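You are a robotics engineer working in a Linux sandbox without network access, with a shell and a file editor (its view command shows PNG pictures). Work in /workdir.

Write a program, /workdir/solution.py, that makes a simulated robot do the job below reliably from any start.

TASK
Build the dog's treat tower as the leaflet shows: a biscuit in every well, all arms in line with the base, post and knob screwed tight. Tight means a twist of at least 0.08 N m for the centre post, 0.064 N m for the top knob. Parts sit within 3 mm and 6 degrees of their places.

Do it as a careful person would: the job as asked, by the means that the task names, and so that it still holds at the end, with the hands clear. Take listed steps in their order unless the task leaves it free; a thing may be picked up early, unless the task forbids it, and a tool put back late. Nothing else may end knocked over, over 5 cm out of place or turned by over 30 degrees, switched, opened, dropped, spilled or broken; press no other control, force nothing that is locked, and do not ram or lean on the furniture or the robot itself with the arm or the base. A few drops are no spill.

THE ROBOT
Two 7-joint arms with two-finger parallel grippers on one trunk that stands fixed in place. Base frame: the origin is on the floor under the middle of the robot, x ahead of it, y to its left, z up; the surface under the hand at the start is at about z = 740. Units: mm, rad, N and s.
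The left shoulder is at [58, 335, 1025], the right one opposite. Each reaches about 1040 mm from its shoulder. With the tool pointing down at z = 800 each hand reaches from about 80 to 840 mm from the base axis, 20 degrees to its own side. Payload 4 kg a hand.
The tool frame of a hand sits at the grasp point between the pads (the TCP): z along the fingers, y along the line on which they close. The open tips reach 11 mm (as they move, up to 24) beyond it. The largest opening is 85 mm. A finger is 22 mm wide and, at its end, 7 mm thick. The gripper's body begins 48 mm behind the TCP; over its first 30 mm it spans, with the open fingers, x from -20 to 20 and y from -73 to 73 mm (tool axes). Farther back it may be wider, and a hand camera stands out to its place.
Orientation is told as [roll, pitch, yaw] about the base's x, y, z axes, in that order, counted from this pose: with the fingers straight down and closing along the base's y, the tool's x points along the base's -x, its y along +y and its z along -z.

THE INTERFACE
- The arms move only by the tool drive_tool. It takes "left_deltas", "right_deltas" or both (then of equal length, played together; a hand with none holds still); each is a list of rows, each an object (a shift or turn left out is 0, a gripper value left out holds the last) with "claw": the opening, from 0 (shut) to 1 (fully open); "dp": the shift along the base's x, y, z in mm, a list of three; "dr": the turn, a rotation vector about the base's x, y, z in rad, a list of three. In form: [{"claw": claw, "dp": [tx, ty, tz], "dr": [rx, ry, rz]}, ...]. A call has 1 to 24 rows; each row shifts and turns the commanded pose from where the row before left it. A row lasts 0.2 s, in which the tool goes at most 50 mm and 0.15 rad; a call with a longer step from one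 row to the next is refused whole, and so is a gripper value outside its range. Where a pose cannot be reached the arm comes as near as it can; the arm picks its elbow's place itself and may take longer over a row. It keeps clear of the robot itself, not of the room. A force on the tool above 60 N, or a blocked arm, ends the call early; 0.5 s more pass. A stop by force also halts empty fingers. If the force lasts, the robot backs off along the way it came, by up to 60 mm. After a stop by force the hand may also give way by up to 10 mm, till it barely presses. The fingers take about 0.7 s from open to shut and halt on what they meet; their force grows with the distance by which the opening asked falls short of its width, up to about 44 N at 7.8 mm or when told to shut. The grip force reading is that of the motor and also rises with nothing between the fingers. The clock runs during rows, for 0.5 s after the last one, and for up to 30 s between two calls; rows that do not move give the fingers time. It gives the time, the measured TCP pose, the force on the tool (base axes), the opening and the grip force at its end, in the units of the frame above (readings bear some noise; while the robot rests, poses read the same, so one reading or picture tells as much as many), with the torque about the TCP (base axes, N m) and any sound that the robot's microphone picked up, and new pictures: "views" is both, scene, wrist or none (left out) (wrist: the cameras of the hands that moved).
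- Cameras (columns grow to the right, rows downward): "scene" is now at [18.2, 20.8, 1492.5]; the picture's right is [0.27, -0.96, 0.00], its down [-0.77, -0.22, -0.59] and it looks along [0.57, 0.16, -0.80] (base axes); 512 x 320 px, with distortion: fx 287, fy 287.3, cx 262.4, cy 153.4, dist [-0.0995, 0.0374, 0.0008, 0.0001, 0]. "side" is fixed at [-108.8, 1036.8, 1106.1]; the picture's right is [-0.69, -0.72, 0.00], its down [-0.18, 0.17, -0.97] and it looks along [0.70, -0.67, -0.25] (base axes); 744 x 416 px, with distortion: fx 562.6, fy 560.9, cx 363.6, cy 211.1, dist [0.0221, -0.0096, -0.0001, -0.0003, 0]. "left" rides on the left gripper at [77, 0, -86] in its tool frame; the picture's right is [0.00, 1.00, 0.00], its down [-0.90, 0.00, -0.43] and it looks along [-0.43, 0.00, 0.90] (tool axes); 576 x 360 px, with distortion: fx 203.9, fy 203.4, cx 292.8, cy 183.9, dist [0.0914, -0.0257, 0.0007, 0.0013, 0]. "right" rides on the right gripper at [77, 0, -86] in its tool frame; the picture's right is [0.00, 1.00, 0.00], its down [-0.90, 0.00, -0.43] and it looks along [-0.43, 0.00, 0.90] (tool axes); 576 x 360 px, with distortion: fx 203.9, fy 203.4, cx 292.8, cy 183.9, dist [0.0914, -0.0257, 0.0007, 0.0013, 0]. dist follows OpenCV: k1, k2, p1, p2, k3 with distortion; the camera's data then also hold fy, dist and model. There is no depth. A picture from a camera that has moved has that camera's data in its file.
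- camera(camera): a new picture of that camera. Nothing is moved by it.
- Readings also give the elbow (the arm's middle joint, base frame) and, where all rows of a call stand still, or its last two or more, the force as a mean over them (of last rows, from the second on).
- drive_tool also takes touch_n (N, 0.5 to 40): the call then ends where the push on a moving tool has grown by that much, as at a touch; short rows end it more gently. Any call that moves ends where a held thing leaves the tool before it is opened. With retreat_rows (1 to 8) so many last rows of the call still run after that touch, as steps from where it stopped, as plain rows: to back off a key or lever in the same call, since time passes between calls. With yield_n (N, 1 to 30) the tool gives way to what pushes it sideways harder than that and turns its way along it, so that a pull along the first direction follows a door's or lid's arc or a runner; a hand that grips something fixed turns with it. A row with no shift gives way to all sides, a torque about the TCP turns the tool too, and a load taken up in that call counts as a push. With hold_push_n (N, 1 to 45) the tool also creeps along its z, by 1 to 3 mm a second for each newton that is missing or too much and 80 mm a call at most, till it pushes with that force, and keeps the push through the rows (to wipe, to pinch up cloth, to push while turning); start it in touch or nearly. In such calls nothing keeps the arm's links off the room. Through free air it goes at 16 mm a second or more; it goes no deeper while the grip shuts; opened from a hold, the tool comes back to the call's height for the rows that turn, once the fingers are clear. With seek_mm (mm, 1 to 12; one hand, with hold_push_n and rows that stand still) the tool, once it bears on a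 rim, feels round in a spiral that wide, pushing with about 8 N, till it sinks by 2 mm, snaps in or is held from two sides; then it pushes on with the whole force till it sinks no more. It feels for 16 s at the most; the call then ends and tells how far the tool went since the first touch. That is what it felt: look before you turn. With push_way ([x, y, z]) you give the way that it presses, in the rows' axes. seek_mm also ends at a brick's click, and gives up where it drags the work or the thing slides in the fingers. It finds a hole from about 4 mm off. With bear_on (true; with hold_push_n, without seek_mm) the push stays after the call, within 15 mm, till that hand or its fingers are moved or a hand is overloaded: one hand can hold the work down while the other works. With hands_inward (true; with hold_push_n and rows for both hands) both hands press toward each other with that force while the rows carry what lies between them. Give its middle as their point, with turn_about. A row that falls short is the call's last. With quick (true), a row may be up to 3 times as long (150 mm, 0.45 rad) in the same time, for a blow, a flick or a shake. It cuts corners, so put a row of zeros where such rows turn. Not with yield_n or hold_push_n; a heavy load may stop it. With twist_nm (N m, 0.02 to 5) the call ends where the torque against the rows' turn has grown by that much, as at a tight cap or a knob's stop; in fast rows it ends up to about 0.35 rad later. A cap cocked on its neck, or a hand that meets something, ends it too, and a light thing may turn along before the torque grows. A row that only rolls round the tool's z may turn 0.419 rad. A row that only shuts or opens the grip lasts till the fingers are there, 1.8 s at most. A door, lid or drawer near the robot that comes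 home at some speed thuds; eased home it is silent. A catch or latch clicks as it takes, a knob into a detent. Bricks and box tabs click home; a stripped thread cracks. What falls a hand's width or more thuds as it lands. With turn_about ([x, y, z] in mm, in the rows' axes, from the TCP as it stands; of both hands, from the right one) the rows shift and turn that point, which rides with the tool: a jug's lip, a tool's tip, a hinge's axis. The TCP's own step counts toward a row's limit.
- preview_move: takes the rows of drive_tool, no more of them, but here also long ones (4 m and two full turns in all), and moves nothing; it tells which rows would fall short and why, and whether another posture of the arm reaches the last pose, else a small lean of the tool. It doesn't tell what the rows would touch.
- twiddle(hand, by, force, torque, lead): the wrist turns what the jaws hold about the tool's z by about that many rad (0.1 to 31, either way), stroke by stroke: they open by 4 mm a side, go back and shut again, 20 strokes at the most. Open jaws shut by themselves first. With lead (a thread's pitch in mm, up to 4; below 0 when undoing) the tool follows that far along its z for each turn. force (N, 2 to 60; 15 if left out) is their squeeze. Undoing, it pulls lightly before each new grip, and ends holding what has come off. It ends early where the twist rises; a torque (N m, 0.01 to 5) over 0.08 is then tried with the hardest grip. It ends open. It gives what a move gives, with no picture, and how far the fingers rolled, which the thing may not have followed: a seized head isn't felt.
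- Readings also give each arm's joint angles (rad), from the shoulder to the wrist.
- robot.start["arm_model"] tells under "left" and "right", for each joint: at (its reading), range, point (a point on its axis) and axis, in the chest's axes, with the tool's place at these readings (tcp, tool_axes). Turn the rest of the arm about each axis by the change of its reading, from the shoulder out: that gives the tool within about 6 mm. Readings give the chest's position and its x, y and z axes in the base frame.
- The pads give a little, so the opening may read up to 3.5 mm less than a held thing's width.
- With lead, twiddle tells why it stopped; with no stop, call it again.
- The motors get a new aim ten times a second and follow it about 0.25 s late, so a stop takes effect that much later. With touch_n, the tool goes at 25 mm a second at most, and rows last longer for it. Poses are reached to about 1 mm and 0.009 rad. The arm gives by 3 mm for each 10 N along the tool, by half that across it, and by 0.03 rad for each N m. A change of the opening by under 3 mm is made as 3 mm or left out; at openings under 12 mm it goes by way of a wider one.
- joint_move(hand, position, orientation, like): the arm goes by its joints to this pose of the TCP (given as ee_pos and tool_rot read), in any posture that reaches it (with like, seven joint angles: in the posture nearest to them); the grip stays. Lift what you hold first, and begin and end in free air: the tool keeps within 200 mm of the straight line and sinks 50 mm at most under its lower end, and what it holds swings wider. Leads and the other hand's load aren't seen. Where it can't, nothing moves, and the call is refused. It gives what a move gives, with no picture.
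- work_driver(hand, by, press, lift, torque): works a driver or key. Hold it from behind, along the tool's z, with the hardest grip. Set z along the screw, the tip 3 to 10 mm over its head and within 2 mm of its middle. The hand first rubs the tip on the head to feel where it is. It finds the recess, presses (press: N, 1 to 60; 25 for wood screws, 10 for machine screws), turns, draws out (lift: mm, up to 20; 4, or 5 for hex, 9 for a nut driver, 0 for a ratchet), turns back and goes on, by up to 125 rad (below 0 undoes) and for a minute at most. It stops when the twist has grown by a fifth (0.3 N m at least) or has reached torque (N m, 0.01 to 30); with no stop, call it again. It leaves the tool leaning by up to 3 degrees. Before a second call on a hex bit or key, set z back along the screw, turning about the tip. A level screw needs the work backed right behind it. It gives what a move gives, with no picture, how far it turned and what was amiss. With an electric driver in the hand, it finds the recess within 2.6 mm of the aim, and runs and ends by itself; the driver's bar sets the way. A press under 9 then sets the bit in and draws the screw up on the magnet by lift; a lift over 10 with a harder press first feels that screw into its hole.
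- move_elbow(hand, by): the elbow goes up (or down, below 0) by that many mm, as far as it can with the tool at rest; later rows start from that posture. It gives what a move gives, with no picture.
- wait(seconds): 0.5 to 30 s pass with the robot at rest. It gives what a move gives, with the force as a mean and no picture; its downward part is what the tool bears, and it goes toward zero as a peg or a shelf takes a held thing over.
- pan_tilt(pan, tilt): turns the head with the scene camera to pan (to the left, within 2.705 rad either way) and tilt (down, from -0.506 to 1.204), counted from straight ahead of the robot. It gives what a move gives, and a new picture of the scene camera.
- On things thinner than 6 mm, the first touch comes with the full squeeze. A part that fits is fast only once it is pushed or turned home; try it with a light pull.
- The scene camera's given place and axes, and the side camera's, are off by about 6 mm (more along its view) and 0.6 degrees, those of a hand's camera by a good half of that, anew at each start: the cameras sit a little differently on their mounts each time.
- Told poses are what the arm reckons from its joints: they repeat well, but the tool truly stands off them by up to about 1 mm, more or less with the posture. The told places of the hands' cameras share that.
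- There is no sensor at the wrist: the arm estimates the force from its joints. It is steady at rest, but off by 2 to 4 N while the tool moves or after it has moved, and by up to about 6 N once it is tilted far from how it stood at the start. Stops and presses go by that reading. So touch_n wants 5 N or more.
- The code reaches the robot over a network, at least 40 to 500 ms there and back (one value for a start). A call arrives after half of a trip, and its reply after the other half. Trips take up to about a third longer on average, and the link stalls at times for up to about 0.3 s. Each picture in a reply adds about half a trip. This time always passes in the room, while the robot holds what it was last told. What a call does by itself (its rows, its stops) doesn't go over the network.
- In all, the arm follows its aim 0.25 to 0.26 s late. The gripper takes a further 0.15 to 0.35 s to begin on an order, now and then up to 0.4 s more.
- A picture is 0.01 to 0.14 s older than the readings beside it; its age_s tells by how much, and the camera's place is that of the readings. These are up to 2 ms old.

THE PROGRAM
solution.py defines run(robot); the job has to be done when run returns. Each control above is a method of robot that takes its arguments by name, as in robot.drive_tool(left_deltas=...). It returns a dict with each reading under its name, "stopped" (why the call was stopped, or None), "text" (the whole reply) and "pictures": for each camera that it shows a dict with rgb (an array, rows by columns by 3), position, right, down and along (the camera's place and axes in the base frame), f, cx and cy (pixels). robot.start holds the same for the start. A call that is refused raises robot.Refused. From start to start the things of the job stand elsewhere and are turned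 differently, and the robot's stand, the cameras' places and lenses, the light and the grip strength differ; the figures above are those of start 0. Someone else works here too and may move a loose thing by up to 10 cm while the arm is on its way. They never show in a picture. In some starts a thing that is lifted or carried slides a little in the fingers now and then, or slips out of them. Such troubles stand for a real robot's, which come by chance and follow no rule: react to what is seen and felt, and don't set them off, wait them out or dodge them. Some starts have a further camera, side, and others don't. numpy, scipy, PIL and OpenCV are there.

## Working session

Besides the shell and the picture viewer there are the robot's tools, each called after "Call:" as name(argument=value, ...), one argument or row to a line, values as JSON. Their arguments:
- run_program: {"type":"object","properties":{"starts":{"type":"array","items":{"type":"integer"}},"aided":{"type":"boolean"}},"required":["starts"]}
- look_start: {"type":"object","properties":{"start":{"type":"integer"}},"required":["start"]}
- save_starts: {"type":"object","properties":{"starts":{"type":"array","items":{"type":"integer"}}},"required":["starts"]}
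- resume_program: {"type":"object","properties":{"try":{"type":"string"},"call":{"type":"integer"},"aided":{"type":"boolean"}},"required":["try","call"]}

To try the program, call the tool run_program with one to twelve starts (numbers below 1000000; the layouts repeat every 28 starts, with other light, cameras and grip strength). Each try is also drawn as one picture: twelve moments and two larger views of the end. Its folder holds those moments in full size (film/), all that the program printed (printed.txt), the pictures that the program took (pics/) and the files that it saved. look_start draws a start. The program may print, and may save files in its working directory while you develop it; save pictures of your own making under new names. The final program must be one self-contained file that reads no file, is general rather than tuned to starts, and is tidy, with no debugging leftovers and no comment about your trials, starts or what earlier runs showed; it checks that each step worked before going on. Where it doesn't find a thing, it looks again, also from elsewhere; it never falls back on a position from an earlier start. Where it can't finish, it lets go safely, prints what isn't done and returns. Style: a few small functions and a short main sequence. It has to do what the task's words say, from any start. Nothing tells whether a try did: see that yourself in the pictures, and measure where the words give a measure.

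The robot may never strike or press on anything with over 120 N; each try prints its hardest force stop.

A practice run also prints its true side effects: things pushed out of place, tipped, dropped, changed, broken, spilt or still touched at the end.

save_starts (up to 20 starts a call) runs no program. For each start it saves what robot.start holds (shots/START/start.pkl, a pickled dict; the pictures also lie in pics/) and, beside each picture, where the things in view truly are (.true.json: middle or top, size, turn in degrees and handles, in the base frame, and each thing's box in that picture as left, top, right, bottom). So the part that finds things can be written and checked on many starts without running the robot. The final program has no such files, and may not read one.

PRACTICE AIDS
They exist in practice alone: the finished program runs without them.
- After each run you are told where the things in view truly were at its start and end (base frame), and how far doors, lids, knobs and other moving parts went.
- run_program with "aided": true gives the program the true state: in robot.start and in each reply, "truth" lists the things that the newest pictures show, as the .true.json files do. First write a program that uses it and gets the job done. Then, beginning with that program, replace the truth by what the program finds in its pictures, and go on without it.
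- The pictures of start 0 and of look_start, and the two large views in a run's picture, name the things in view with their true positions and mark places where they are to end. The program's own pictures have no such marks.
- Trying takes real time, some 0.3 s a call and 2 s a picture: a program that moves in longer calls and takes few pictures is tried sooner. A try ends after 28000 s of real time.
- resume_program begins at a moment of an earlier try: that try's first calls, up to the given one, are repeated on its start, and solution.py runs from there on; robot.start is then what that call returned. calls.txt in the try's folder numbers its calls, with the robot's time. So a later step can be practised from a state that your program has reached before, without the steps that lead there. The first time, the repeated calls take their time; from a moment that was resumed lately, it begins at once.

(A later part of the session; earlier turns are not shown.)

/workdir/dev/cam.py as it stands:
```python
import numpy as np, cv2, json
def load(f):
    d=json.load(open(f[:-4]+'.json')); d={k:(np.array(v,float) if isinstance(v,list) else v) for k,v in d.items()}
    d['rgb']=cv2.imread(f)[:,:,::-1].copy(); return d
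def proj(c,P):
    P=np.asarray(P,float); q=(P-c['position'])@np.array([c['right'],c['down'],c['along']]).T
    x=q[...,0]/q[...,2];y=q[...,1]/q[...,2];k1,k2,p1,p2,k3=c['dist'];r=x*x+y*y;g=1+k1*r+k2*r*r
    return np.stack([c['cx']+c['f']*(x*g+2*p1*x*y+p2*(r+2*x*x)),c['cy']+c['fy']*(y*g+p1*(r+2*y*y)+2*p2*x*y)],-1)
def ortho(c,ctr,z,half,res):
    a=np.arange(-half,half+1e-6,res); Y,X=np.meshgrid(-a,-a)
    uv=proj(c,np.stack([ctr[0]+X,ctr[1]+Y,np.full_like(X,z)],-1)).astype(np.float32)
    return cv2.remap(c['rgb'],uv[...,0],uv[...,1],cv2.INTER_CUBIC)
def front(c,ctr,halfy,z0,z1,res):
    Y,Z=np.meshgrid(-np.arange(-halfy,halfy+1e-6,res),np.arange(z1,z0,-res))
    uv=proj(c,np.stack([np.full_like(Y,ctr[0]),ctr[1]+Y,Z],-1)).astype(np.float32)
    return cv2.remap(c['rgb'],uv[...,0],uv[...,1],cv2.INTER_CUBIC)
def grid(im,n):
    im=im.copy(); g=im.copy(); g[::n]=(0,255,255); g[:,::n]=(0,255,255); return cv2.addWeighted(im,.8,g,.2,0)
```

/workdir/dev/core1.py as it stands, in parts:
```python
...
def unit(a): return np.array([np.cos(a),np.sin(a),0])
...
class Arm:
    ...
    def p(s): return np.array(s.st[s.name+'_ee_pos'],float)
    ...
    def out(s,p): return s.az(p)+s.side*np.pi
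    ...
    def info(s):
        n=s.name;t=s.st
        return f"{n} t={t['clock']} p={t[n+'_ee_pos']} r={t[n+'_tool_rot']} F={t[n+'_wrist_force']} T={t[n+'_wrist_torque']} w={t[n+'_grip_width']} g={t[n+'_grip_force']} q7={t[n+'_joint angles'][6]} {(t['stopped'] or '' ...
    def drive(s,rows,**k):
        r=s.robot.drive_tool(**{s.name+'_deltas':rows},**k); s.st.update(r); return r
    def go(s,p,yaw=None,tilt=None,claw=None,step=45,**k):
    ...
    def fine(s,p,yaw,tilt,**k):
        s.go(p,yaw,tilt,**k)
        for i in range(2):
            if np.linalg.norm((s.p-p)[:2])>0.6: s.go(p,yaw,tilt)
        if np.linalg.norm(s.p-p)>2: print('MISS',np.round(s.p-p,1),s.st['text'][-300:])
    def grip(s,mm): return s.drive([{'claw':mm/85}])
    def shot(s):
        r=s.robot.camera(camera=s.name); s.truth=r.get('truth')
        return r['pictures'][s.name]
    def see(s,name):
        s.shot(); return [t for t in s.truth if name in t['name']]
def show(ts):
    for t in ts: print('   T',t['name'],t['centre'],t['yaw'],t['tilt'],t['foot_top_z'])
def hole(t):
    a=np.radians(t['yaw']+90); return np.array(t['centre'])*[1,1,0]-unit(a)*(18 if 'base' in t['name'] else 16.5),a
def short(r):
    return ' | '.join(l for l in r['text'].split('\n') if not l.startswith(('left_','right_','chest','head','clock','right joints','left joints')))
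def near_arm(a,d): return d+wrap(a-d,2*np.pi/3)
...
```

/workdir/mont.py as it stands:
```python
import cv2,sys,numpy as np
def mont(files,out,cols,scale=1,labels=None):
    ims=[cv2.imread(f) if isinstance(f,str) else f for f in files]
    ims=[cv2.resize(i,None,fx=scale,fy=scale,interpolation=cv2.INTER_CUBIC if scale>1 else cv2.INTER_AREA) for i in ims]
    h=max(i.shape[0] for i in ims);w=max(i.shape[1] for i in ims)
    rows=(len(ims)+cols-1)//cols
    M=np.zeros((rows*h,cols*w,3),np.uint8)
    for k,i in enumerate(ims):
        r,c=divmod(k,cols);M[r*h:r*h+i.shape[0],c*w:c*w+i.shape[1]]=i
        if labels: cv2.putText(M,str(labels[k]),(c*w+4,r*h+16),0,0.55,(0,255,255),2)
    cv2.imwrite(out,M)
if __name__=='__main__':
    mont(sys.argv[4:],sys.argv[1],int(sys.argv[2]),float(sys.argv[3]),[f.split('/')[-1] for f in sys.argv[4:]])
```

Call:
resume_program(
  try="runs/007_start0",
  call=324,
  aided=true,
)

```text
start 0: the program ran to its end; ended at 525 s after 71 calls; force stops 0; side effects: none; picture: runs/008_start0/film.png
truly, at the start (base frame, mm): puzzle base middle [486.0, 168.0, 755.0], turned 175.0 degrees; blue tier middle [617.0, 642.0, 750.0], turned 49.0 degrees; round biscuit middle [441.0, -7.0, 750.0], turned -98.0 degrees; round biscuit middle [433.0, -62.0, 750.0], turned -81.0 degrees; round biscuit middle [425.0, -118.0, 750.0], turned -64.0 degrees; yellow tier middle [466.0, 422.0, 750.0], turned -90.0 degrees; round biscuit middle [481.0, -13.0, 750.0], turned -58.0 degrees; round biscuit middle [473.0, -68.0, 750.0], turned -41.0 degrees; round biscuit middle [464.0, -123.0, 750.0], turned -24.0 degrees; red tier middle [716.0, 376.0, 750.0], turned -26.0 degrees; round biscuit middle [520.0, -18.0, 750.0],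 turned -18.0 degrees; round biscuit middle [512.0, -74.0, 750.0], turned -1.0 degrees; round biscuit middle [504.0, -129.0, 750.0], turned 16.0 degrees; green cover middle [697.0, 33.0, 746.0], turned -88.0 degrees; spacer ring middle [533.0, -236.0, 745.0], turned -46.0 degrees; centre post middle [672.0, -221.0, 795.0], turned -112.0 degrees
truly, at the end (base frame, mm): puzzle base middle [485.0, 168.0, 755.0], turned 175.0 degrees; blue tier middle [501.0, 193.0, 780.0], turned -66.0 degrees; round biscuit middle [481.0, 120.0, 782.0], turned -5.0 degrees; round biscuit middle [546.0, 214.0, 782.0], turned -51.0 degrees; round biscuit middle [434.0, 223.0, 782.0], turned 89.0 degrees; yellow tier middle [485.0, 170.0, 800.0], turned 174.0 degrees; round biscuit middle [481.0, 119.0, 802.0], turned 27.0 degrees; round biscuit middle [473.0, -68.0, 750.0], turned -41.0 degrees; round biscuit middle [464.0, -123.0, 750.0], turned -24.0 degrees; red tier middle [502.0, 193.0, 820.0], turned -66.0 degrees; round biscuit middle [520.0, -18.0, 750.0], turned -18.0 degrees; round biscuit middle [512.0, -74.0, 750.0], turned -1.0 degrees; round biscuit middle [504.0, -129.0, 750.0], turned 16.0 degrees; green cover middle [502.0, 193.0, 836.0], turned -65.0 degrees; spacer ring middle [486.0, 187.0, 847.0], turned -7.0 degrees; centre post middle [486.0, 186.0, 813.0], turned -104.0 degrees
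7.0] -65.0 1 [876.0, 898.0]
left t=468.4 p=[450.2, 211.2, 899.7] r=[-0.002, 0.342, 2.532] F=[-0.3, -0.2, -2.4] T=[-0.23, 0.0, 0.09] w=54.0 g=43.6 q7=0.405 
   T red tier [502.0, 192.0, 886.0] -65.0 0 [875.0, 896.0]
left t=470.9 p=[450.4, 211.9, 873.8] r=[-0.004, 0.346, 2.531] F=[-1.3, 0.4, -1.8] T=[0.14, 0.07, 0.39] w=54.0 g=43.7 q7=0.389 stopped in row 4 (left hand): the force on the tool changed by as much
   T red tier [502.0, 193.0, 860.0] -65.0 0 [849.0, 870.0]
left t=472.5 p=[450.9, 211.6, 874.3] r=[-0.004, 0.346, 2.531] F=[-0.7, -0.7, -0.8] T=[0.12, 0.02, 0.38] w=70.4 g=0.0 q7=0.389 
   T red tier [502.0, 193.0, 820.0] -66.0 0 [810.0, 830.0]
   T puzzle base [485.0, 168.0, 755.0] 175.0 0 [740.0, 770.0]
right t=484.4 p=[659.6, -7.4, 765.2] r=[-0.004, 0.351, -2.062] F=[-0.4, -1.0, 0.6] T=[0.11, -0.01, -0.14] w=76.9 g=0.1 q7=1.457 
right t=486.5 p=[659.3, -6.9, 765.3] r=[-0.003, 0.351, -2.056] F=[-0.4, -1.3, 0.7] T=[0.25, 0.02, -0.09] w=54.0 g=43.8 q7=1.461 
   T green cover [697.0, 33.0, 746.0] -88.0 0 [740.0, 752.0]
right t=487.7 p=[659.3, -7.6, 787.8] r=[0.001, 0.353, -2.054] F=[0.1, -0.3, -0.2] T=[0.09, 0.11, -0.13] w=54.0 g=44.2 q7=1.445 
   T green cover [697.0, 32.0, 769.0] -88.0 0 [763.0, 776.0]
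   T green cover [492.0, 84.0, 880.0] -65.0 0 [874.0, 887.0]
right t=495.3 p=[482.1, 141.2, 900.9] r=[0.0, 0.352, -1.656] F=[0.6, -1.3, -1.7] T=[0.3, -0.07, -0.06] w=54.0 g=43.8 q7=1.461 
   T green cover [502.0, 193.0, 882.0] -65.0 0 [876.0, 888.0]
right t=498.5 p=[482.3, 141.4, 855.0] r=[-0.002, 0.352, -1.656] F=[-0.6, -0.3, 2.3] T=[0.13, 0.04, -0.08] w=54.0 g=43.3 q7=1.525 stopped in row 5 (right hand): the force on the tool changed by as muc
   T green cover [502.0, 193.0, 836.0] -65.0 0 [830.0, 842.0]
right t=500.1 p=[482.7, 140.9, 854.8] r=[-0.002, 0.352, -1.656] F=[0.1, -1.2, 1.7] T=[0.15, 0.16, -0.06] w=70.0 g=0.1 q7=1.525 
   T green cover [502.0, 193.0, 836.0] -65.0 0 [830.0, 842.0]
   T puzzle base [485.0, 168.0, 755.0] 175.0 0 [740.0, 770.0]
right t=513.5 p=[532.3, -235.2, 765.4] r=[0.004, 0.0, -2.936] F=[0.9, -0.2, 0.6] T=[-0.07, 0.26, -0.03] w=36.0 g=44.2 q7=0.948 
   T spacer ring [534.0, -237.0, 885.0] -46.0 1 [879.0, 890.0]
   T spacer ring [488.0, 186.0, 874.0] -7.0 0 [869.0, 879.0]
right t=522.1 p=[486.5, 186.3, 876.5] r=[0.002, 0.0, -2.262] F=[-0.3, -0.9, 0.9] T=[0.04, 0.13, 0.02] w=36.0 g=43.3 q7=0.382 stopped in row 7 (right hand): the force on the tool changed by as muc
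   T spacer ring [486.0, 187.0, 847.0] -7.0 0 [842.0, 852.0]
```

```bash
cd /workdir; tail -1 runs/008_start0/calls.txt; cat dev/core1.py > solution.py; cat >> solution.py <<'E'
def run(robot):
    st=dict(robot.start); st.update(robot.wait(seconds=0.5)); L=Arm(robot,'left',st); A=Arm(robot,'right',st)
    k=np.array([541,-350,0.]); A.go(k+Z*900,A.out(k),0,claw=0.75); 
    for d in (np.pi/2,0):
        y=A.out(k)+d; A.fine(k+Z*800,y,0); A.shot(); A.fine(k+Z*768,y,0); A.grip(0); print(A.info())
        if d: A.grip(64); A.go(k+Z*800)
    A.shot(); A.go(k+Z*920); A.shot(); h=np.array([487.6,185.9,0]); y=A.out(h); A.go(h+Z*920,y,0)
    L.go([400,330,880],L.out([400,330])+1.2,-0.3)
    for off in (3,2,1,0,-1,-2,-3):
        A.fine(h+Z*900+unit(y)*off,y,0); A.go(A.p-Z*20,touch_n=6,step=3); print(off,A.info()[:150])
        if off in(0,3): L.shot(); A.shot()
        show([t for t in (L.truth if off in (0,3) else []) if 'post' in t['name']]); A.go(A.p+Z*8)
    A.fine(h+Z*900+unit(y)*3,y,0); A.go(A.p-Z*20,touch_n=6,step=3)
    r=A.drive([{'dp':[0,0,0]}]*3,hold_push_n=8,seek_mm=5); print(A.info(),short(r)); show(L.see('post')+L.see('base'))
E

```

```text
395 524.7 s camera
```

Call:
resume_program(
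  try="runs/008_start0",
  call=395,
  aided=true,
)

```text
start 0: the program ran to its end; ended at 613 s after 60 calls; force stops 0; side effects: tt knob is still touched; picture: runs/009_start0/film.png
truly, at the start (base frame, mm): puzzle base middle [486.0, 168.0, 755.0], turned 175.0 degrees; blue tier middle [617.0, 642.0, 750.0], turned 49.0 degrees; round biscuit middle [441.0, -7.0, 750.0], turned -98.0 degrees; round biscuit middle [433.0, -62.0, 750.0], turned -81.0 degrees; round biscuit middle [425.0, -118.0, 750.0], turned -64.0 degrees; yellow tier middle [466.0, 422.0, 750.0], turned -90.0 degrees; round biscuit middle [481.0, -13.0, 750.0], turned -58.0 degrees; round biscuit middle [473.0, -68.0, 750.0], turned -41.0 degrees; round biscuit middle [464.0, -123.0, 750.0], turned -24.0 degrees; red tier middle [716.0, 376.0, 750.0], turned -26.0 degrees; round biscuit middle [520.0, -18.0, 750.0], turned -18.0 degrees; round biscuit middle [512.0, -74.0, 750.0], turned -1.0 degrees; round biscuit middle [504.0, -129.0, 750.0], turned 16.0 degrees; green cover middle [697.0, 33.0, 746.0], turned -88.0 degrees; spacer ring middle [533.0, -236.0, 745.0], turned -46.0 degrees; centre post middle [672.0, -221.0, 795.0], turned -112.0 degrees
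truly, at the end (base frame, mm): puzzle base middle [477.0, 172.0, 755.0], turned 172.0 degrees; blue tier middle [495.0, 196.0, 780.0], turned -68.0 degrees; yellow tier middle [478.0, 174.0, 800.0], turned 172.0 degrees; round biscuit middle [472.0, 123.0, 801.0], turned 24.0 degrees; round biscuit middle [473.0, -68.0, 750.0], turned -41.0 degrees; round biscuit middle [464.0, -123.0, 750.0], turned -24.0 degrees; red tier middle [495.0, 196.0, 820.0], turned -68.0 degrees; round biscuit middle [520.0, -18.0, 750.0], turned -18.0 degrees; round biscuit middle [512.0, -74.0, 750.0], turned -1.0 degrees; round biscuit middle [504.0, -129.0, 750.0], turned 16.0 degrees; green cover middle [495.0, 196.0, 836.0], turned -68.0 degrees; spacer ring middle [480.0, 190.0, 847.0], turned -6.0 degrees; centre post middle [480.0, 190.0, 813.0], turned -106.0 degrees; top knob middle [481.0, 188.0, 876.0], turned 110.0 degrees; biscuit tray middle [473.0, -68.0, 746.0], turned -98.0 degrees
right t=537.5 p=[541.2, -349.8, 767.8] r=[-0.003, 0.0, -1.601] F=[0.3, -1.1, 1.1] T=[0.26, 0.18, 0.03] w=41.9 g=43.7 q7=2.367 
right t=548.5 p=[541.3, -350.5, 768.0] r=[0.0, 0.001, 3.105] F=[0.7, 0.1, -0.4] T=[0.02, 0.24, -0.07] w=41.9 g=43.5 q7=0.932 
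3 right t=562.5 p=[485.9, 184.4, 891.8] r=[-0.004, 0.007, -2.262] F=[-0.7, 0.3, 1.9] T=[0.05, 0.04, -0.05] w=41.6 g=42.0 q7=0.377 stopped in row 5 (righ
   T centre post [486.0, 186.0, 813.0] -104.0 0 [762.0, 864.0]
2 right t=566.9 p=[486.0, 185.1, 892.0] r=[-0.002, -0.005, -2.253] F=[-0.8, 0.3, 0.8] T=[0.08, 0.03, -0.09] w=41.6 g=41.7 q7=0.367 stopped in row 5 (rig
1 right t=570.8 p=[485.5, 186.9, 888.6] r=[0.0, 0.012, -2.259] F=[-0.3, 1.2, 0.6] T=[0.04, -0.01, 0.02] w=41.6 g=42.4 q7=0.374 stopped in row 7 (right h
0 right t=577.3 p=[488.2, 186.2, 888.6] r=[0.002, 0.006, -2.26] F=[-0.2, -1.1, -6.7] T=[0.27, -0.06, -0.13] w=41.6 g=42.3 q7=0.36 stopped in row 7 (righ
   T centre post [489.0, 185.0, 813.0] -102.0 0 [762.0, 864.0]
-1 right t=581.9 p=[487.0, 187.2, 889.0] r=[-0.004, -0.002, -2.26] F=[0.2, 0.1, -8.5] T=[0.1, 0.12, 0.05] w=41.6 g=42.2 q7=0.347 stopped in row 6 (right 
-2 right t=588.0 p=[488.8, 187.7, 888.8] r=[0.0, 0.004, -2.26] F=[0.1, -0.2, -7.1] T=[0.13, 0.14, -0.11] w=41.6 g=42.3 q7=0.346 stopped in row 6 (right h
-3 right t=594.6 p=[490.0, 188.1, 889.4] r=[0.002, -0.007, -2.26] F=[-0.5, -0.2, -6.6] T=[0.15, 0.15, -0.02] w=41.6 g=42.3 q7=0.326 stopped in row 6 (rig
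right t=612.1 p=[479.9, 190.3, 889.4] r=[-0.004, 0.004, -2.257] F=[-0.2, 2.5, -4.0] T=[0.34, -0.02, -0.04] w=41.6 g=42.1 q7=0.335  the right tool went since the first touch: [-6.9, 7.8, 0.3]
   T centre post [480.0, 190.0, 813.0] -106.0 0 [762.0, 864.0]
   T puzzle base [477.0, 172.0, 755.0] 172.0 0 [740.0, 770.0]
```

```bash
cd /workdir; tail -1 runs/009_start0/calls.txt; python3 - <<'E'
from mont import *
import glob
f=sorted(glob.glob('runs/008_start0/pics/*.png'))[-5:]+[x for x in sorted(glob.glob('runs/009_start0/pics/*.png')) if '000_' not in x][-10:-3]
mont(f,'v/a.png',3,0.9,[x.split('/')[-1] for x in f])
E
```

```text
455 612.7 s camera
```

View /workdir/v/a.png

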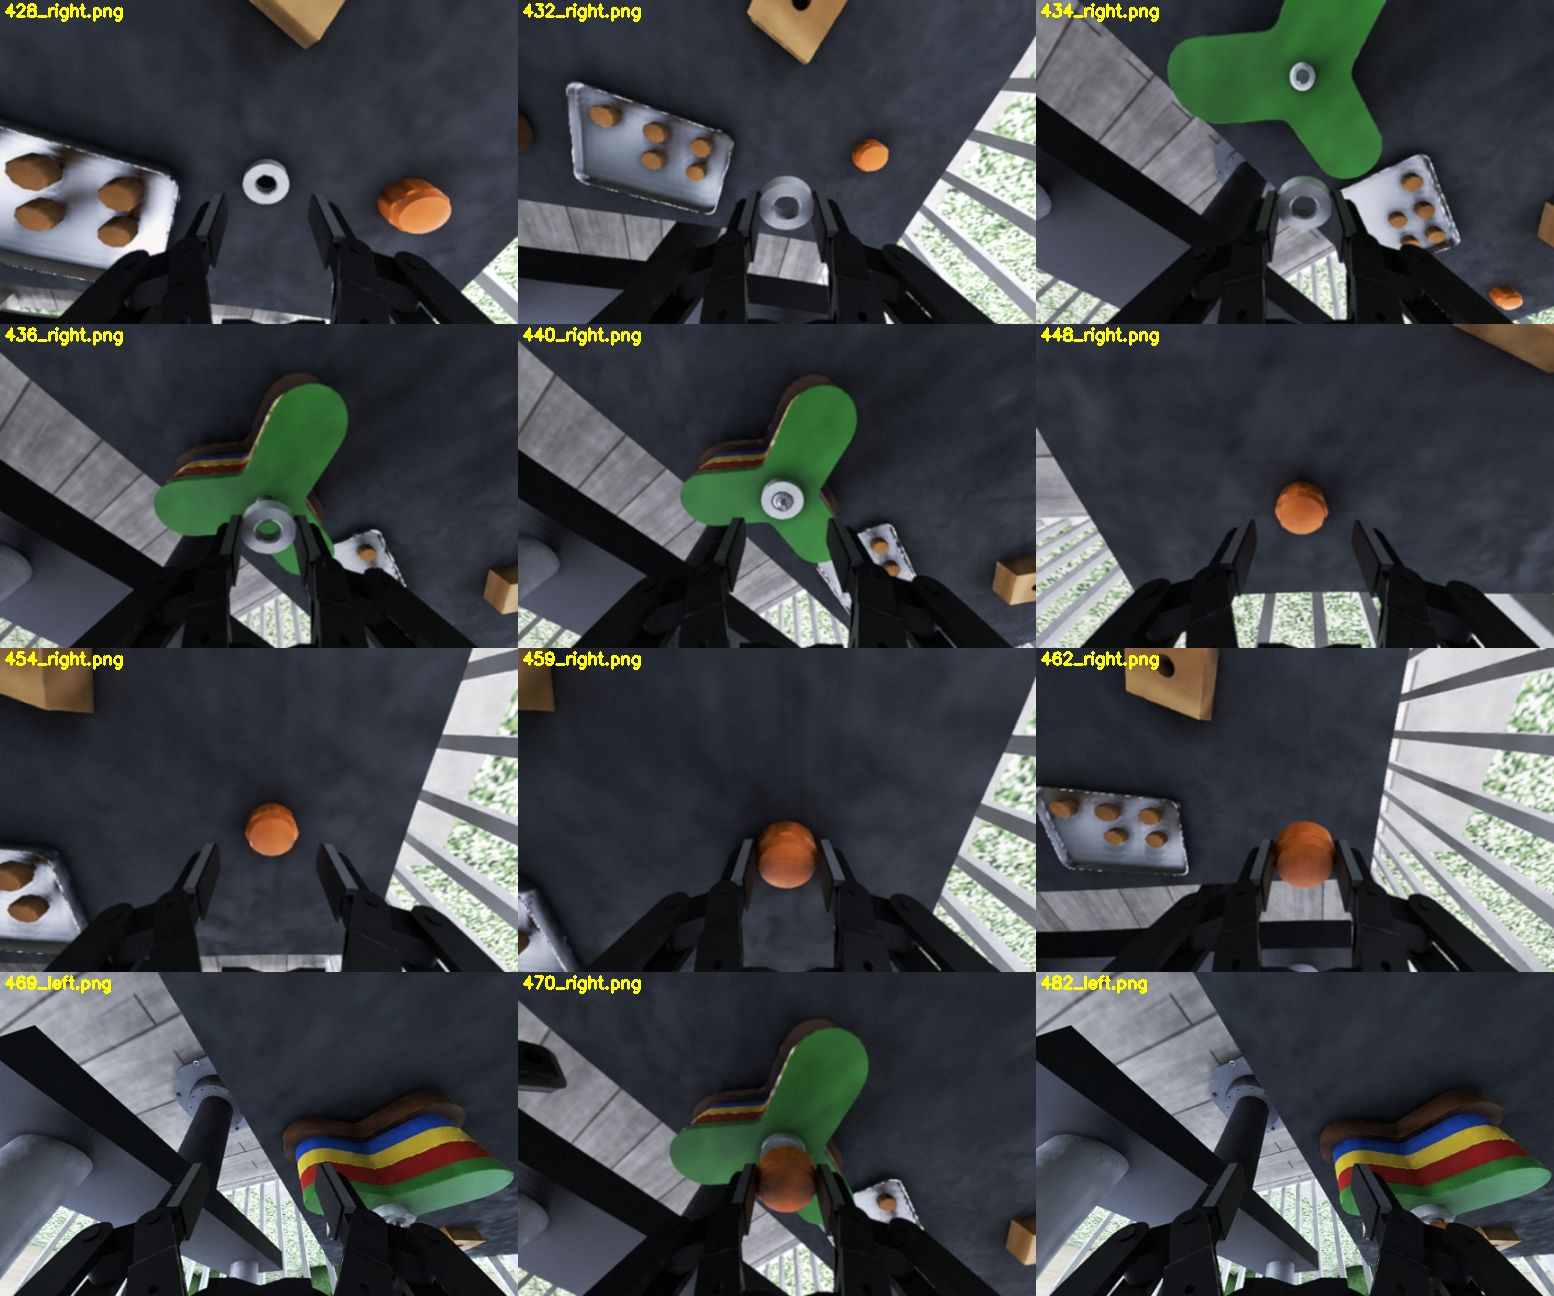

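```bash
cd /workdir; cat dev/core1.py > solution.py; cat >> solution.py <<'E'
def turn(A,ang,dz=0,step=0.4,**k):
    n=int(np.ceil(abs(ang)/step)); return A.drive([{'dr':[0,0,ang/n],'dp':[0,0,dz/n]}]*n,**k)
def tz(robot,A):
    r=robot.wait(seconds=1); A.st.update(r); return r['right_wrist_torque'][2]
def tr(robot):
    r=robot.camera(camera='scene'); print('    ',[(t['name'][:5],t['centre'],t['yaw']) for t in r['truth'] if t['name'][:3] in('top','puz','gre','spa','red','blu')]); return r
def drag(robot,st,L,A):
    h,a=hole(L.see('base')[0]); y=near_arm(a,L.out(h)); p=h+unit(y)*60+Z*772
    A.go([450,-300,1000]); L.go([*L.p[:2],950]); L.go(p+Z*100,y,0.35,claw=1); L.fine(p+Z*40,y,0.35); L.shot(); L.go(p,touch_n=10); print(L.info()); L.grip(0); print(L.info())
    L.go(L.p+[-190,-15,0],step=15); print(L.info()); L.go(L.p,y+0.6);  print(L.info()); L.grip(85); L.go(L.p+Z*100); show(L.see('base'))
def run(robot):
    st=dict(robot.start); st.update(robot.wait(seconds=0.5)); L=Arm(robot,'left',st); A=Arm(robot,'right',st)
    if st['clock']<50: return drag(robot,st,L,A)
    A.grip(55); print([t for t in tr(robot)['truth'] if t['name'][:3] in ('top','bis')]); p=A.p; y0=A.out(p)+2.5
    for i in range(7):
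        A.go(p-Z*i,y0,0); A.grip(0)
        r=turn(A,-4.0,-0.8,twist_nm=0.3); print(i,A.info()[:200]); t1=tz(robot,A); A.grip(55); t2=tz(robot,A); print('   twist',round(t1-t2,2)); tr(robot)
        if r['stopped']: break
    A.go(A.p,y0,0); A.grip(0); A.drive([{'dp':[0,0,0]}]*4,hold_push_n=20)
    for i in range(12):
        r=turn(A,-0.1); t=tz(robot,A); print(A.st['right_tool_rot'][2],t,A.st['right_wrist_force'],short(r)[:100])
        if i%4==3: tr(robot)
    A.grip(55); print(tz(robot,A)); A.go(A.p+Z*60); tr(robot)
E

```

```text
(no output)
```

Call:
run_program(
  starts=[9],
  aided=true,
)

```text
start 9: the program ran to its end; ended at 25 s after 16 calls; force stops 0; side effects: none; picture: runs/010_start9/film.png
truly, at the start (base frame, mm): puzzle base middle [743.0, 126.0, 755.0], turned 179.0 degrees; blue tier middle [592.0, 590.0, 750.0], turned 43.0 degrees; round biscuit middle [521.0, -57.0, 750.0], turned -83.0 degrees; round biscuit middle [528.0, -113.0, 750.0], turned -66.0 degrees; round biscuit middle [535.0, -169.0, 750.0], turned -49.0 degrees; yellow tier middle [566.0, 330.0, 750.0], turned -83.0 degrees; round biscuit middle [561.0, -52.0, 750.0], turned -43.0 degrees; round biscuit middle [568.0, -108.0, 750.0], turned -26.0 degrees; round biscuit middle [574.0, -164.0, 750.0], turned -9.0 degrees; red tier middle [783.0, 343.0, 750.0], turned -174.0 degrees; round biscuit middle [600.0, -47.0, 750.0], turned -3.0 degrees; round biscuit middle [607.0, -103.0, 750.0], turned 14.0 degrees; round biscuit middle [614.0, -159.0, 750.0], turned 31.0 degrees; green cover middle [786.0, -127.0, 746.0], turned -70.0 degrees; spacer ring middle [846.0, -281.0, 745.0], turned 104.0 degrees; centre post middle [704.0, -295.0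, 795.0], turned -96.0 degrees
truly, at the end (base frame, mm): puzzle base middle [581.0, 143.0, 755.0], turned -151.0 degrees; blue tier middle [592.0, 590.0, 750.0], turned 43.0 degrees; round biscuit middle [521.0, -57.0, 750.0], turned -83.0 degrees; round biscuit middle [528.0, -113.0, 750.0], turned -66.0 degrees; round biscuit middle [535.0, -169.0, 750.0], turned -49.0 degrees; yellow tier middle [566.0, 330.0, 750.0], turned -83.0 degrees; round biscuit middle [561.0, -52.0, 750.0], turned -43.0 degrees; round biscuit middle [568.0, -108.0, 750.0], turned -26.0 degrees; round biscuit middle [574.0, -164.0, 750.0], turned -9.0 degrees; red tier middle [783.0, 343.0, 750.0], turned -174.0 degrees; round biscuit middle [600.0, -47.0, 750.0], turned -3.0 degrees; round biscuit middle [607.0, -103.0, 750.0], turned 14.0 degrees; round biscuit middle [614.0, -159.0, 750.0], turned 31.0 degrees; green cover middle [786.0, -127.0, 746.0], turned -70.0 degrees; spacer ring middle [846.0, -281.0, 745.0], turned 104.0 degrees; centre post middle [704.0, -295.0, 795.0], turned -96.0 degrees
left t=15.2 p=[691.4, 174.5, 770.9] r=[0.0, 0.349, 2.601] F=[0.8, -0.7, 1.1] T=[0.04, 0.11, 0.09] w=85.3 g=0.1 q7=0.757 
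left t=17.1 p=[691.5, 174.7, 771.4] r=[-0.002, 0.349, 2.601] F=[-1.4, -2.1, 4.1] T=[0.34, -0.02, 0.09] w=71.9 g=31.6 q7=0.756 
left t=20.4 p=[501.8, 159.2, 770.6] r=[0.002, 0.349, 2.608] F=[-0.5, 1.2, 0.7] T=[0.18, -0.32, 0.29] w=73.9 g=31.9 q7=0.78 
left t=22.0 p=[502.2, 159.0, 770.6] r=[-0.006, 0.351, -3.099] F=[1.2, -0.3, 2.6] T=[0.1, -0.03, 0.11] w=72.8 g=32.0 q7=0.417 
   T puzzle base [581.0, 143.0, 755.0] -151.0 0 [740.0, 770.0]
```

Call:
resume_program(
  try="runs/009_start0",
  call=455,
  aided=true,
)

```text
start 0: the program ran to its end; ended at 794 s after 93 calls; force stops 0; side effects: none; picture: runs/011_start0/film.png
truly, at the start (base frame, mm): puzzle base middle [486.0, 168.0, 755.0], turned 175.0 degrees; blue tier middle [617.0, 642.0, 750.0], turned 49.0 degrees; round biscuit middle [441.0, -7.0, 750.0], turned -98.0 degrees; round biscuit middle [433.0, -62.0, 750.0], turned -81.0 degrees; round biscuit middle [425.0, -118.0, 750.0], turned -64.0 degrees; yellow tier middle [466.0, 422.0, 750.0], turned -90.0 degrees; round biscuit middle [481.0, -13.0, 750.0], turned -58.0 degrees; round biscuit middle [473.0, -68.0, 750.0], turned -41.0 degrees; round biscuit middle [464.0, -123.0, 750.0], turned -24.0 degrees; red tier middle [716.0, 376.0, 750.0], turned -26.0 degrees; round biscuit middle [520.0, -18.0, 750.0], turned -18.0 degrees; round biscuit middle [512.0, -74.0, 750.0], turned -1.0 degrees; round biscuit middle [504.0, -129.0, 750.0], turned 16.0 degrees; green cover middle [697.0, 33.0, 746.0], turned -88.0 degrees; spacer ring middle [533.0, -236.0, 745.0], turned -46.0 degrees; centre post middle [672.0, -221.0, 795.0], turned -112.0 degrees
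truly, at the end (base frame, mm): puzzle base middle [481.0, 165.0, 755.0], turned 175.0 degrees; blue tier middle [498.0, 190.0, 780.0], turned -65.0 degrees; yellow tier middle [482.0, 167.0, 800.0], turned 175.0 degrees; round biscuit middle [473.0, -68.0, 750.0], turned -41.0 degrees; round biscuit middle [464.0, -123.0, 750.0], turned -24.0 degrees; red tier middle [498.0, 190.0, 820.0], turned -65.0 degrees; round biscuit middle [520.0, -18.0, 750.0], turned -18.0 degrees; round biscuit middle [512.0, -74.0, 750.0], turned -1.0 degrees; round biscuit middle [504.0, -129.0, 750.0], turned 16.0 degrees; green cover middle [498.0, 191.0, 836.0], turned -64.0 degrees; spacer ring middle [483.0, 184.0, 847.0], turned 1.0 degrees; centre post middle [483.0, 183.0, 813.0], turned -104.0 degrees; top knob middle [483.0, 183.0, 867.0], turned -110.0 degrees; biscuit tray middle [473.0, -68.0, 746.0], turned -98.0 degrees
.1, 1.7] T=[0.03, 0.09, -0.02] w=41.6 g=43.6 q7=-1.093 
   twist -0.03
     [('puzzl', [481.0, 165.0, 755.0], 175.0), ('blue ', [498.0, 190.0, 780.0], -65.0), ('red t', [498.0, 190.0, 820.0], -65.0), ('green', [498.0, 190.0, 836.0], -64.0), ('space', [483.0, 183.0, 847.0], 1.0), ('top k', [483.0, 183.0, 869.0], 59.0)]
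5 right t=720.4 p=[482.7, 183.4, 884.6] r=[0.002, 0.004, 2.533] F=[3.0, -3.9, 1.8] T=[0.0, 0.05, 0.04] w=41.9 g=43.9 q7=-1.087 
   twist 0.05
     [('puzzl', [481.0, 165.0, 755.0], 175.0), ('blue ', [498.0, 190.0, 780.0], -65.0), ('red t', [498.0, 190.0, 820.0], -65.0), ('green', [498.0, 190.0, 836.0], -64.0), ('space', [483.0, 183.0, 847.0], 1.0), ('top k', [483.0, 183.0, 868.0], -170.0)]
6 right t=740.4 p=[482.3, 183.3, 883.3] r=[0.005, 0.0, 2.529] F=[3.8, -2.3, 1.2] T=[-0.25, 0.15, -0.03] w=41.9 g=43.3 q7=-1.087 
   twist 0.0
     [('puzzl', [481.0, 165.0, 755.0], 175.0), ('blue ', [498.0, 190.0, 780.0], -65.0), ('red t', [498.0, 190.0, 820.0], -65.0), ('green', [498.0, 190.0, 836.0], -64.0), ('space', [483.0, 183.0, 847.0], 1.0), ('top k', [483.0, 183.0, 867.0], -39.0)]
0.148 -0.14 [-3.8, -7.8, 19.6] 
0.047 -0.06 [-2.0, -6.9, 18.6] 
-0.051 -0.09 [-1.9, -6.2, 19.3] 
-0.152 -0.07 [-1.7, -6.5, 18.7] 
     [('puzzl', [481.0, 165.0, 755.0], 175.0), ('blue ', [498.0, 190.0, 780.0], -65.0), ('red t', [498.0, 190.0, 820.0], -65.0), ('green', [498.0, 191.0, 836.0], -64.0), ('space', [483.0, 184.0, 847.0], 1.0), ('top k', [483.0, 183.0, 867.0], -63.0)]
-0.249 -0.02 [-1.7, -6.2, 18.9] 
-0.351 0.08 [-1.9, -6.3, 19.2] 
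-0.452 -0.15 [-1.4, -6.8, 18.9] 
-0.551 0.01 [-1.0, -6.0, 17.0] 
     [('puzzl', [481.0, 165.0, 755.0], 175.0), ('blue ', [498.0, 190.0, 780.0], -65.0), ('red t', [498.0, 190.0, 820.0], -65.0), ('green', [498.0, 191.0, 836.0], -64.0), ('space', [483.0, 184.0, 847.0], 1.0), ('top k', [483.0, 183.0, 867.0], -87.0)]
-0.651 0.0 [-1.4, -5.1, 16.6] 
-0.752 -0.09 [-1.5, -3.3, 16.7] 
-0.85 -0.06 [-0.6, -3.6, 16.1] 
-0.951 0.09 [-1.3, -3.0, 17.4] 
     [('puzzl', [481.0, 165.0, 755.0], 175.0), ('blue ', [498.0, 190.0, 780.0], -65.0), ('red t', [498.0, 190.0, 820.0], -65.0), ('green', [498.0, 191.0, 836.0], -64.0), ('space', [483.0, 184.0, 847.0], 1.0), ('top k', [483.0, 183.0, 867.0], -110.0)]
0.07
     [('puzzl', [481.0, 165.0, 755.0], 175.0), ('blue ', [498.0, 190.0, 780.0], -65.0), ('red t', [498.0, 190.0, 820.0], -65.0), ('green', [498.0, 191.0, 836.0], -64.0), ('space', [483.0, 184.0, 847.0], 1.0), ('top k', [483.0, 183.0, 867.0], -110.0)]
```

```bash
cd /workdir; head -c 3800 runs/011_start0/printed.txt
```

```text
     [('puzzl', [484.0, 163.0, 755.0], 175.0), ('blue ', [501.0, 188.0, 780.0], -65.0), ('red t', [501.0, 188.0, 820.0], -65.0), ('green', [501.0, 188.0, 836.0], -64.0), ('space', [486.0, 181.0, 847.0], 2.0), ('top k', [486.0, 181.0, 873.0], 117.0)]
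[{'name': 'top knob', 'centre': [486.0, 181.0, 873.0], 'size': [42.0, 42.0, 24.0], 'yaw': 117.0, 'tilt': 0, 'foot_top_z': [861.0, 885.0]}, {'name': 'biscuit tray', 'centre': [473.0, -68.0, 746.0], 'size': [190.0, 140.0, 12.0], 'yaw': -98.0, 'tilt': 0, 'foot_top_z': [740.0, 752.0]}]
0 right t=619.5 p=[485.7, 180.8, 889.3] r=[0.0, 0.002, 2.517] F=[4.1, -1.2, 0.1] T=[-0.26, -0.02, -0.07] w=41.2 g=43.5 q7=-1.108 
   twist -0.01
     [('puzzl', [484.0, 163.0, 755.0], 175.0), ('blue ', [501.0, 188.0, 780.0], -65.0), ('red t', [501.0, 188.0, 820.0], -65.0), ('green', [501.0, 188.0, 836.0], -64.0), ('space', [486.0, 181.0, 847.0], 2.0), ('top k', [486.0, 181.0, 872.0], -113.0)]
1 right t=639.3 p=[484.1, 182.0, 888.2] r=[0.004, 0.002, 2.534] F=[3.8, -4.5, 2.1] T=[-0.09, 0.02, -0.14] w=41.2 g=43.8 q7=-1.096 
   twist -0.11
     [('puzzl', [482.0, 164.0, 755.0], 175.0), ('blue ', [498.0, 189.0, 780.0], -65.0), ('red t', [499.0, 189.0, 820.0], -65.0), ('green', [498.0, 190.0, 836.0], -64.0), ('space', [483.0, 183.0, 847.0], 2.0), ('top k', [483.0, 182.0, 871.0], 22.0)]
2 right t=659.0 p=[483.0, 183.0, 887.7] r=[0.002, 0.005, 2.522] F=[2.9, -5.0, 1.9] T=[0.06, 0.01, 0.0] w=41.2 g=43.4 q7=-1.103 
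   twist -0.09
     [('puzzl', [482.0, 165.0, 755.0], 175.0), ('blue ', [498.0, 190.0, 780.0], -65.0), ('red t', [498.0, 189.0, 820.0], -65.0), ('green', [498.0, 190.0, 836.0], -64.0), ('space', [483.0, 183.0, 847.0], 1.0), ('top k', [483.0, 183.0, 870.0], 154.0)]
3 right t=679.3 p=[482.9, 182.9, 886.5] r=[0.004, -0.004, 2.534] F=[2.9, -5.0, 1.7] T=[0.03, 0.0, -0.1] w=41.6 g=43.3 q7=-1.093 
   twist 0.08
     [('puzzl', [481.0, 165.0, 755.0], 175.0), ('blue ', [498.0, 190.0, 780.0], -65.0), ('red t', [498.0, 190.0, 820.0], -65.0), ('green', [498.0, 190.0, 836.0], -64.0), ('space', [483.0, 183.0, 847.0], 1.0), ('top k', [483.0, 183.0, 870.0], -73.0)]
4 right t=700.2 p=[483.0, 183.0, 885.2] r=[0.0, 0.001, 2.524] F=[2.2, -4.1, 1.7] T=[0.03, 0.09, -0.02] w=41.6 g=43.6 q7=-1.093 
   twist -0.03
     [('puzzl', [481.0, 165.0, 755.0], 175.0), ('blue ', [498.0, 190.0, 780.0], -65.0), ('red t', [498.0, 190.0, 820.0], -65.0), ('green', [498.0, 190.0, 836.0], -64.0), ('space', [483.0, 183.0, 847.0], 1.0), ('top k', [483.0, 183.0, 869.0], 59.0)]
5 right t=720.4 p=[482.7, 183.4, 884.6] r=[0.002, 0.004, 2.533] F=[3.0, -3.9, 1.8] T=[0.0, 0.05, 0.04] w=41.9 g=43.9 q7=-1.087 
   twist 0.05
     [('puzzl', [481.0, 165.0, 755.0], 175.0), ('blue ', [498.0, 190.0, 780.0], -65.0), ('red t', [498.0, 190.0, 820.0], -65.0), ('green', [498.0, 190.0, 836.0], -64.0), ('space', [483.0, 183.0, 847.0], 1.0), ('top k', [483.0, 183.0, 868.0], -170.0)]
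6 right t=740.4 p=[482.3, 183.3, 883.3] r=[0.005, 0.0, 2.529] F=[3.8, -2.3, 1.2] T=[-0.25, 0.15, -0.03] w=41.9 g=43.3 q7=-1.087 
   twist 0.0
     [('puzzl', [481.0, 165.0, 755.0], 175.0), ('blue ', [498.0, 190.0, 780.0], -65.0), ('red t', [498.0, 190.0, 820.0], -65.0), ('green', [498.0, 190.0, 836.0], -64.0), ('space', [483.0, 183.0, 847.0], 1.0), ('top k', [483.0, 183.0, 867.0], -39.0)]
0.148 -0.14 [-3.8, -7.8, 19.6] 
0.047 -0.06 [-2.0, -6.9, 18.6] 
-0.051 -0.09 [-1.9, -6.2, 19.3] 
-0.152 -0.07 [-1.7, -6.5, 18.7] 
     [('puzzl', [481.0, 165.0, 755.0], 175.0), ('blue ', [498.0, 190.0, 780.0], -65.0), ('red t', [498.0, 190.0, 820.0], -65.0), ('green', [498.0, 191.0, 836.0], -64.0), ('space', [483.0, 184.0, 847.0], 1.0), ('top k', [483.0, 183.0, 867.0], -63.0)]
-0.249 -0.02 [-1.7, -6.2, 18.9] 
-0.351 0.08 [-1.9, -6.3, 19.2] 
-0.452 -0.15 [-1.4, -6.8, 18.9] 
-0.551 0.01 [-1.0, -6.0, 17.0] 
   
```

```bash
cd /workdir; cat > dev/col.py <<'E'
import sys; sys.path.insert(0,'dev')
from cam import *
import glob,collections
S=collections.defaultdict(list)
def unit(a): return np.array([np.cos(a),np.sin(a),0])
for s in range(28):
  T={}
  for f in glob.glob(f'shots/{s}/pics/*.true.json'):
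    for t in json.load(open(f))['things']: T[t['name'],tuple(t['centre'])]=t
  for cam in ('left','right'):
    c=load(f'shots/{s}/pics/000_{cam}.png'); im=cv2.GaussianBlur(c['rgb'].astype(np.float32),(0,0),0.8)
    v=im.max(2); sat=1-im.min(2)/(v+1e-3)
    sel=(v>25)&(v<110)&(sat<0.35); sel[215:]=False; sel[:100]=False
    tab=np.median(im[sel],0); S['table'].append((tab,tab))
    for t in T.values():
      n=t['name'].split(); n=n[0] if n[0] not in('round','centre','puzzle') else n[1]
      ctr=np.array(t['centre']); ctr[2]=t['foot_top_z'][1]; a=np.radians(t['yaw']+90)
      if n in('blue','red','yellow','green','base'):
        h=ctr-unit(a)*(18 if n=='base' else 16.5); P=[h+unit(a+k*2.094)*r for k in range(3) for r in ((30,60,85) if n in('base','green') else (30,))]
      elif n=='biscuit': P=[ctr]
      elif n=='post': n='holder'; P=[np.array([*ctr[:2],768])+unit(k)*20 for k in (2.3,3.14,4)]
      else: continue
      for p in P:
        u,w=proj(c,p)
        if 5<u<570 and 5<w<215: S[n].append((im[int(w+.5),int(u+.5)],tab))
for n,L in S.items():
  a=np.array([x[0] for x in L]); t=np.array([x[1] for x in L])
  for lab,x in (('raw',a),('wb',a/t*t.mean(1,keepdims=True)*[.93,.97,1.1])):
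    hsv=cv2.cvtColor(x[None].astype(np.float32)/255,cv2.COLOR_RGB2HSV)[0]; hsv[:,0]=(hsv[:,0]+60)%360-60
    q=[1,10,50,90,99]
    print(f'{n:8}{lab:4}{len(L):4} H',np.percentile(hsv[:,0],q).round(),'S',np.percentile(hsv[:,1],q).round(2),'V',np.percentile(hsv[:,2]*255,q).round(), 'V/t',np.percentile(x.max(1)/t.mean(1),q).round(1) if lab=='wb' else '')
t=np.array([x[0] for x in S['table']]); print(np.percentile(t/t.mean(1,keepdims=True),[0,10,50,90,100],axis=0).round(2))
E
python3 dev/col.py; python3 -c "
from mont import *
mont([f'shots/{i}/pics/000_right.png' for i in (1,3,5,7,9,12,13,16,19,23,24,26)],'v/a.png',3,0.9,(1,3,5,7,9,12,13,16,19,23,24,26))"
```

```text
table   raw   56 H [-18.  33. 211. 222. 273.] S [0.01 0.02 0.1  0.19 0.25] V [40. 43. 50. 63. 71.] V/t 
table   wb    56 H [226. 226. 226. 226. 226.] S [0.15 0.15 0.15 0.15 0.15] V [43. 45. 52. 64. 76.] V/t [1.1 1.1 1.1 1.1 1.1]
base    raw  297 H [17. 20. 22. 25. 27.] S [0.36 0.42 0.52 0.59 0.63] V [ 49.  59.  75.  99. 126.] V/t 
base    wb   297 H [16. 18. 19. 21. 22.] S [0.38 0.43 0.48 0.53 0.57] V [ 47.  56.  72.  97. 119.] V/t [1.  1.2 1.5 1.9 2.2]
blue    raw   34 H [221. 222. 223. 224. 224.] S [0.7  0.72 0.76 0.8  0.81] V [125. 135. 163. 201. 229.] V/t 
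blue    wb    34 H [222. 223. 224. 225. 225.] S [0.74 0.75 0.77 0.79 0.8 ] V [136. 142. 167. 195. 246.] V/t [3.  3.3 3.5 3.8 4.2]
biscuit raw  483 H [21. 26. 29. 31. 34.] S [0.16 0.56 0.62 0.67 0.7 ] V [ 88. 119. 152. 192. 228.] V/t 
biscuit wb   483 H [ 6. 25. 26. 29. 32.] S [0.13 0.52 0.6  0.62 0.63] V [ 82. 115. 149. 186. 222.] V/t [1.7 2.6 3.1 3.5 3.7]
yellow  raw   99 H [44. 46. 51. 54. 60.] S [0.68 0.71 0.75 0.79 0.8 ] V [145. 180. 199. 231. 254.] V/t 
yellow  wb    99 H [47. 47. 49. 51. 62.] S [0.67 0.71 0.74 0.76 0.77] V [149. 173. 195. 222. 247.] V/t [3.1 3.6 4.  4.5 4.6]
green   raw   44 H [111. 112. 117. 125. 128.] S [0.46 0.47 0.53 0.6  0.62] V [106. 120. 148. 223. 238.] V/t 
green   wb    44 H [116. 117. 119. 120. 121.] S [0.41 0.44 0.5  0.57 0.59] V [104. 118. 148. 217. 231.] V/t [2.3 2.5 2.8 3.1 3.4]
holder  raw   22 H [ 2. 28. 32. 36. 36.] S [0.13 0.39 0.5  0.54 0.57] V [120. 126. 163. 183. 200.] V/t 
holder  wb    22 H [10. 26. 30. 32. 34.] S [0.16 0.44 0.49 0.54 0.55] V [119. 128. 168. 187. 198.] V/t [2.9 3.  3.5 4.  4.3]
red     raw    2 H [2. 2. 2. 2. 2.] S [0.76 0.76 0.77 0.77 0.77] V [196. 197. 201. 204. 205.] V/t 
red     wb     2 H [1. 1. 1. 1. 1.] S [0.74 0.74 0.74 0.75 0.75] V [188. 189. 193. 196. 197.] V/t [3.1 3.1 3.2 3.2 3.2]
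[[0.85 0.96 0.95]
 [0.9  0.98 0.99]
 [0.95 1.   1.05]
 [1.01 1.01 1.11]
 [1.05 1.02 1.18]]
```

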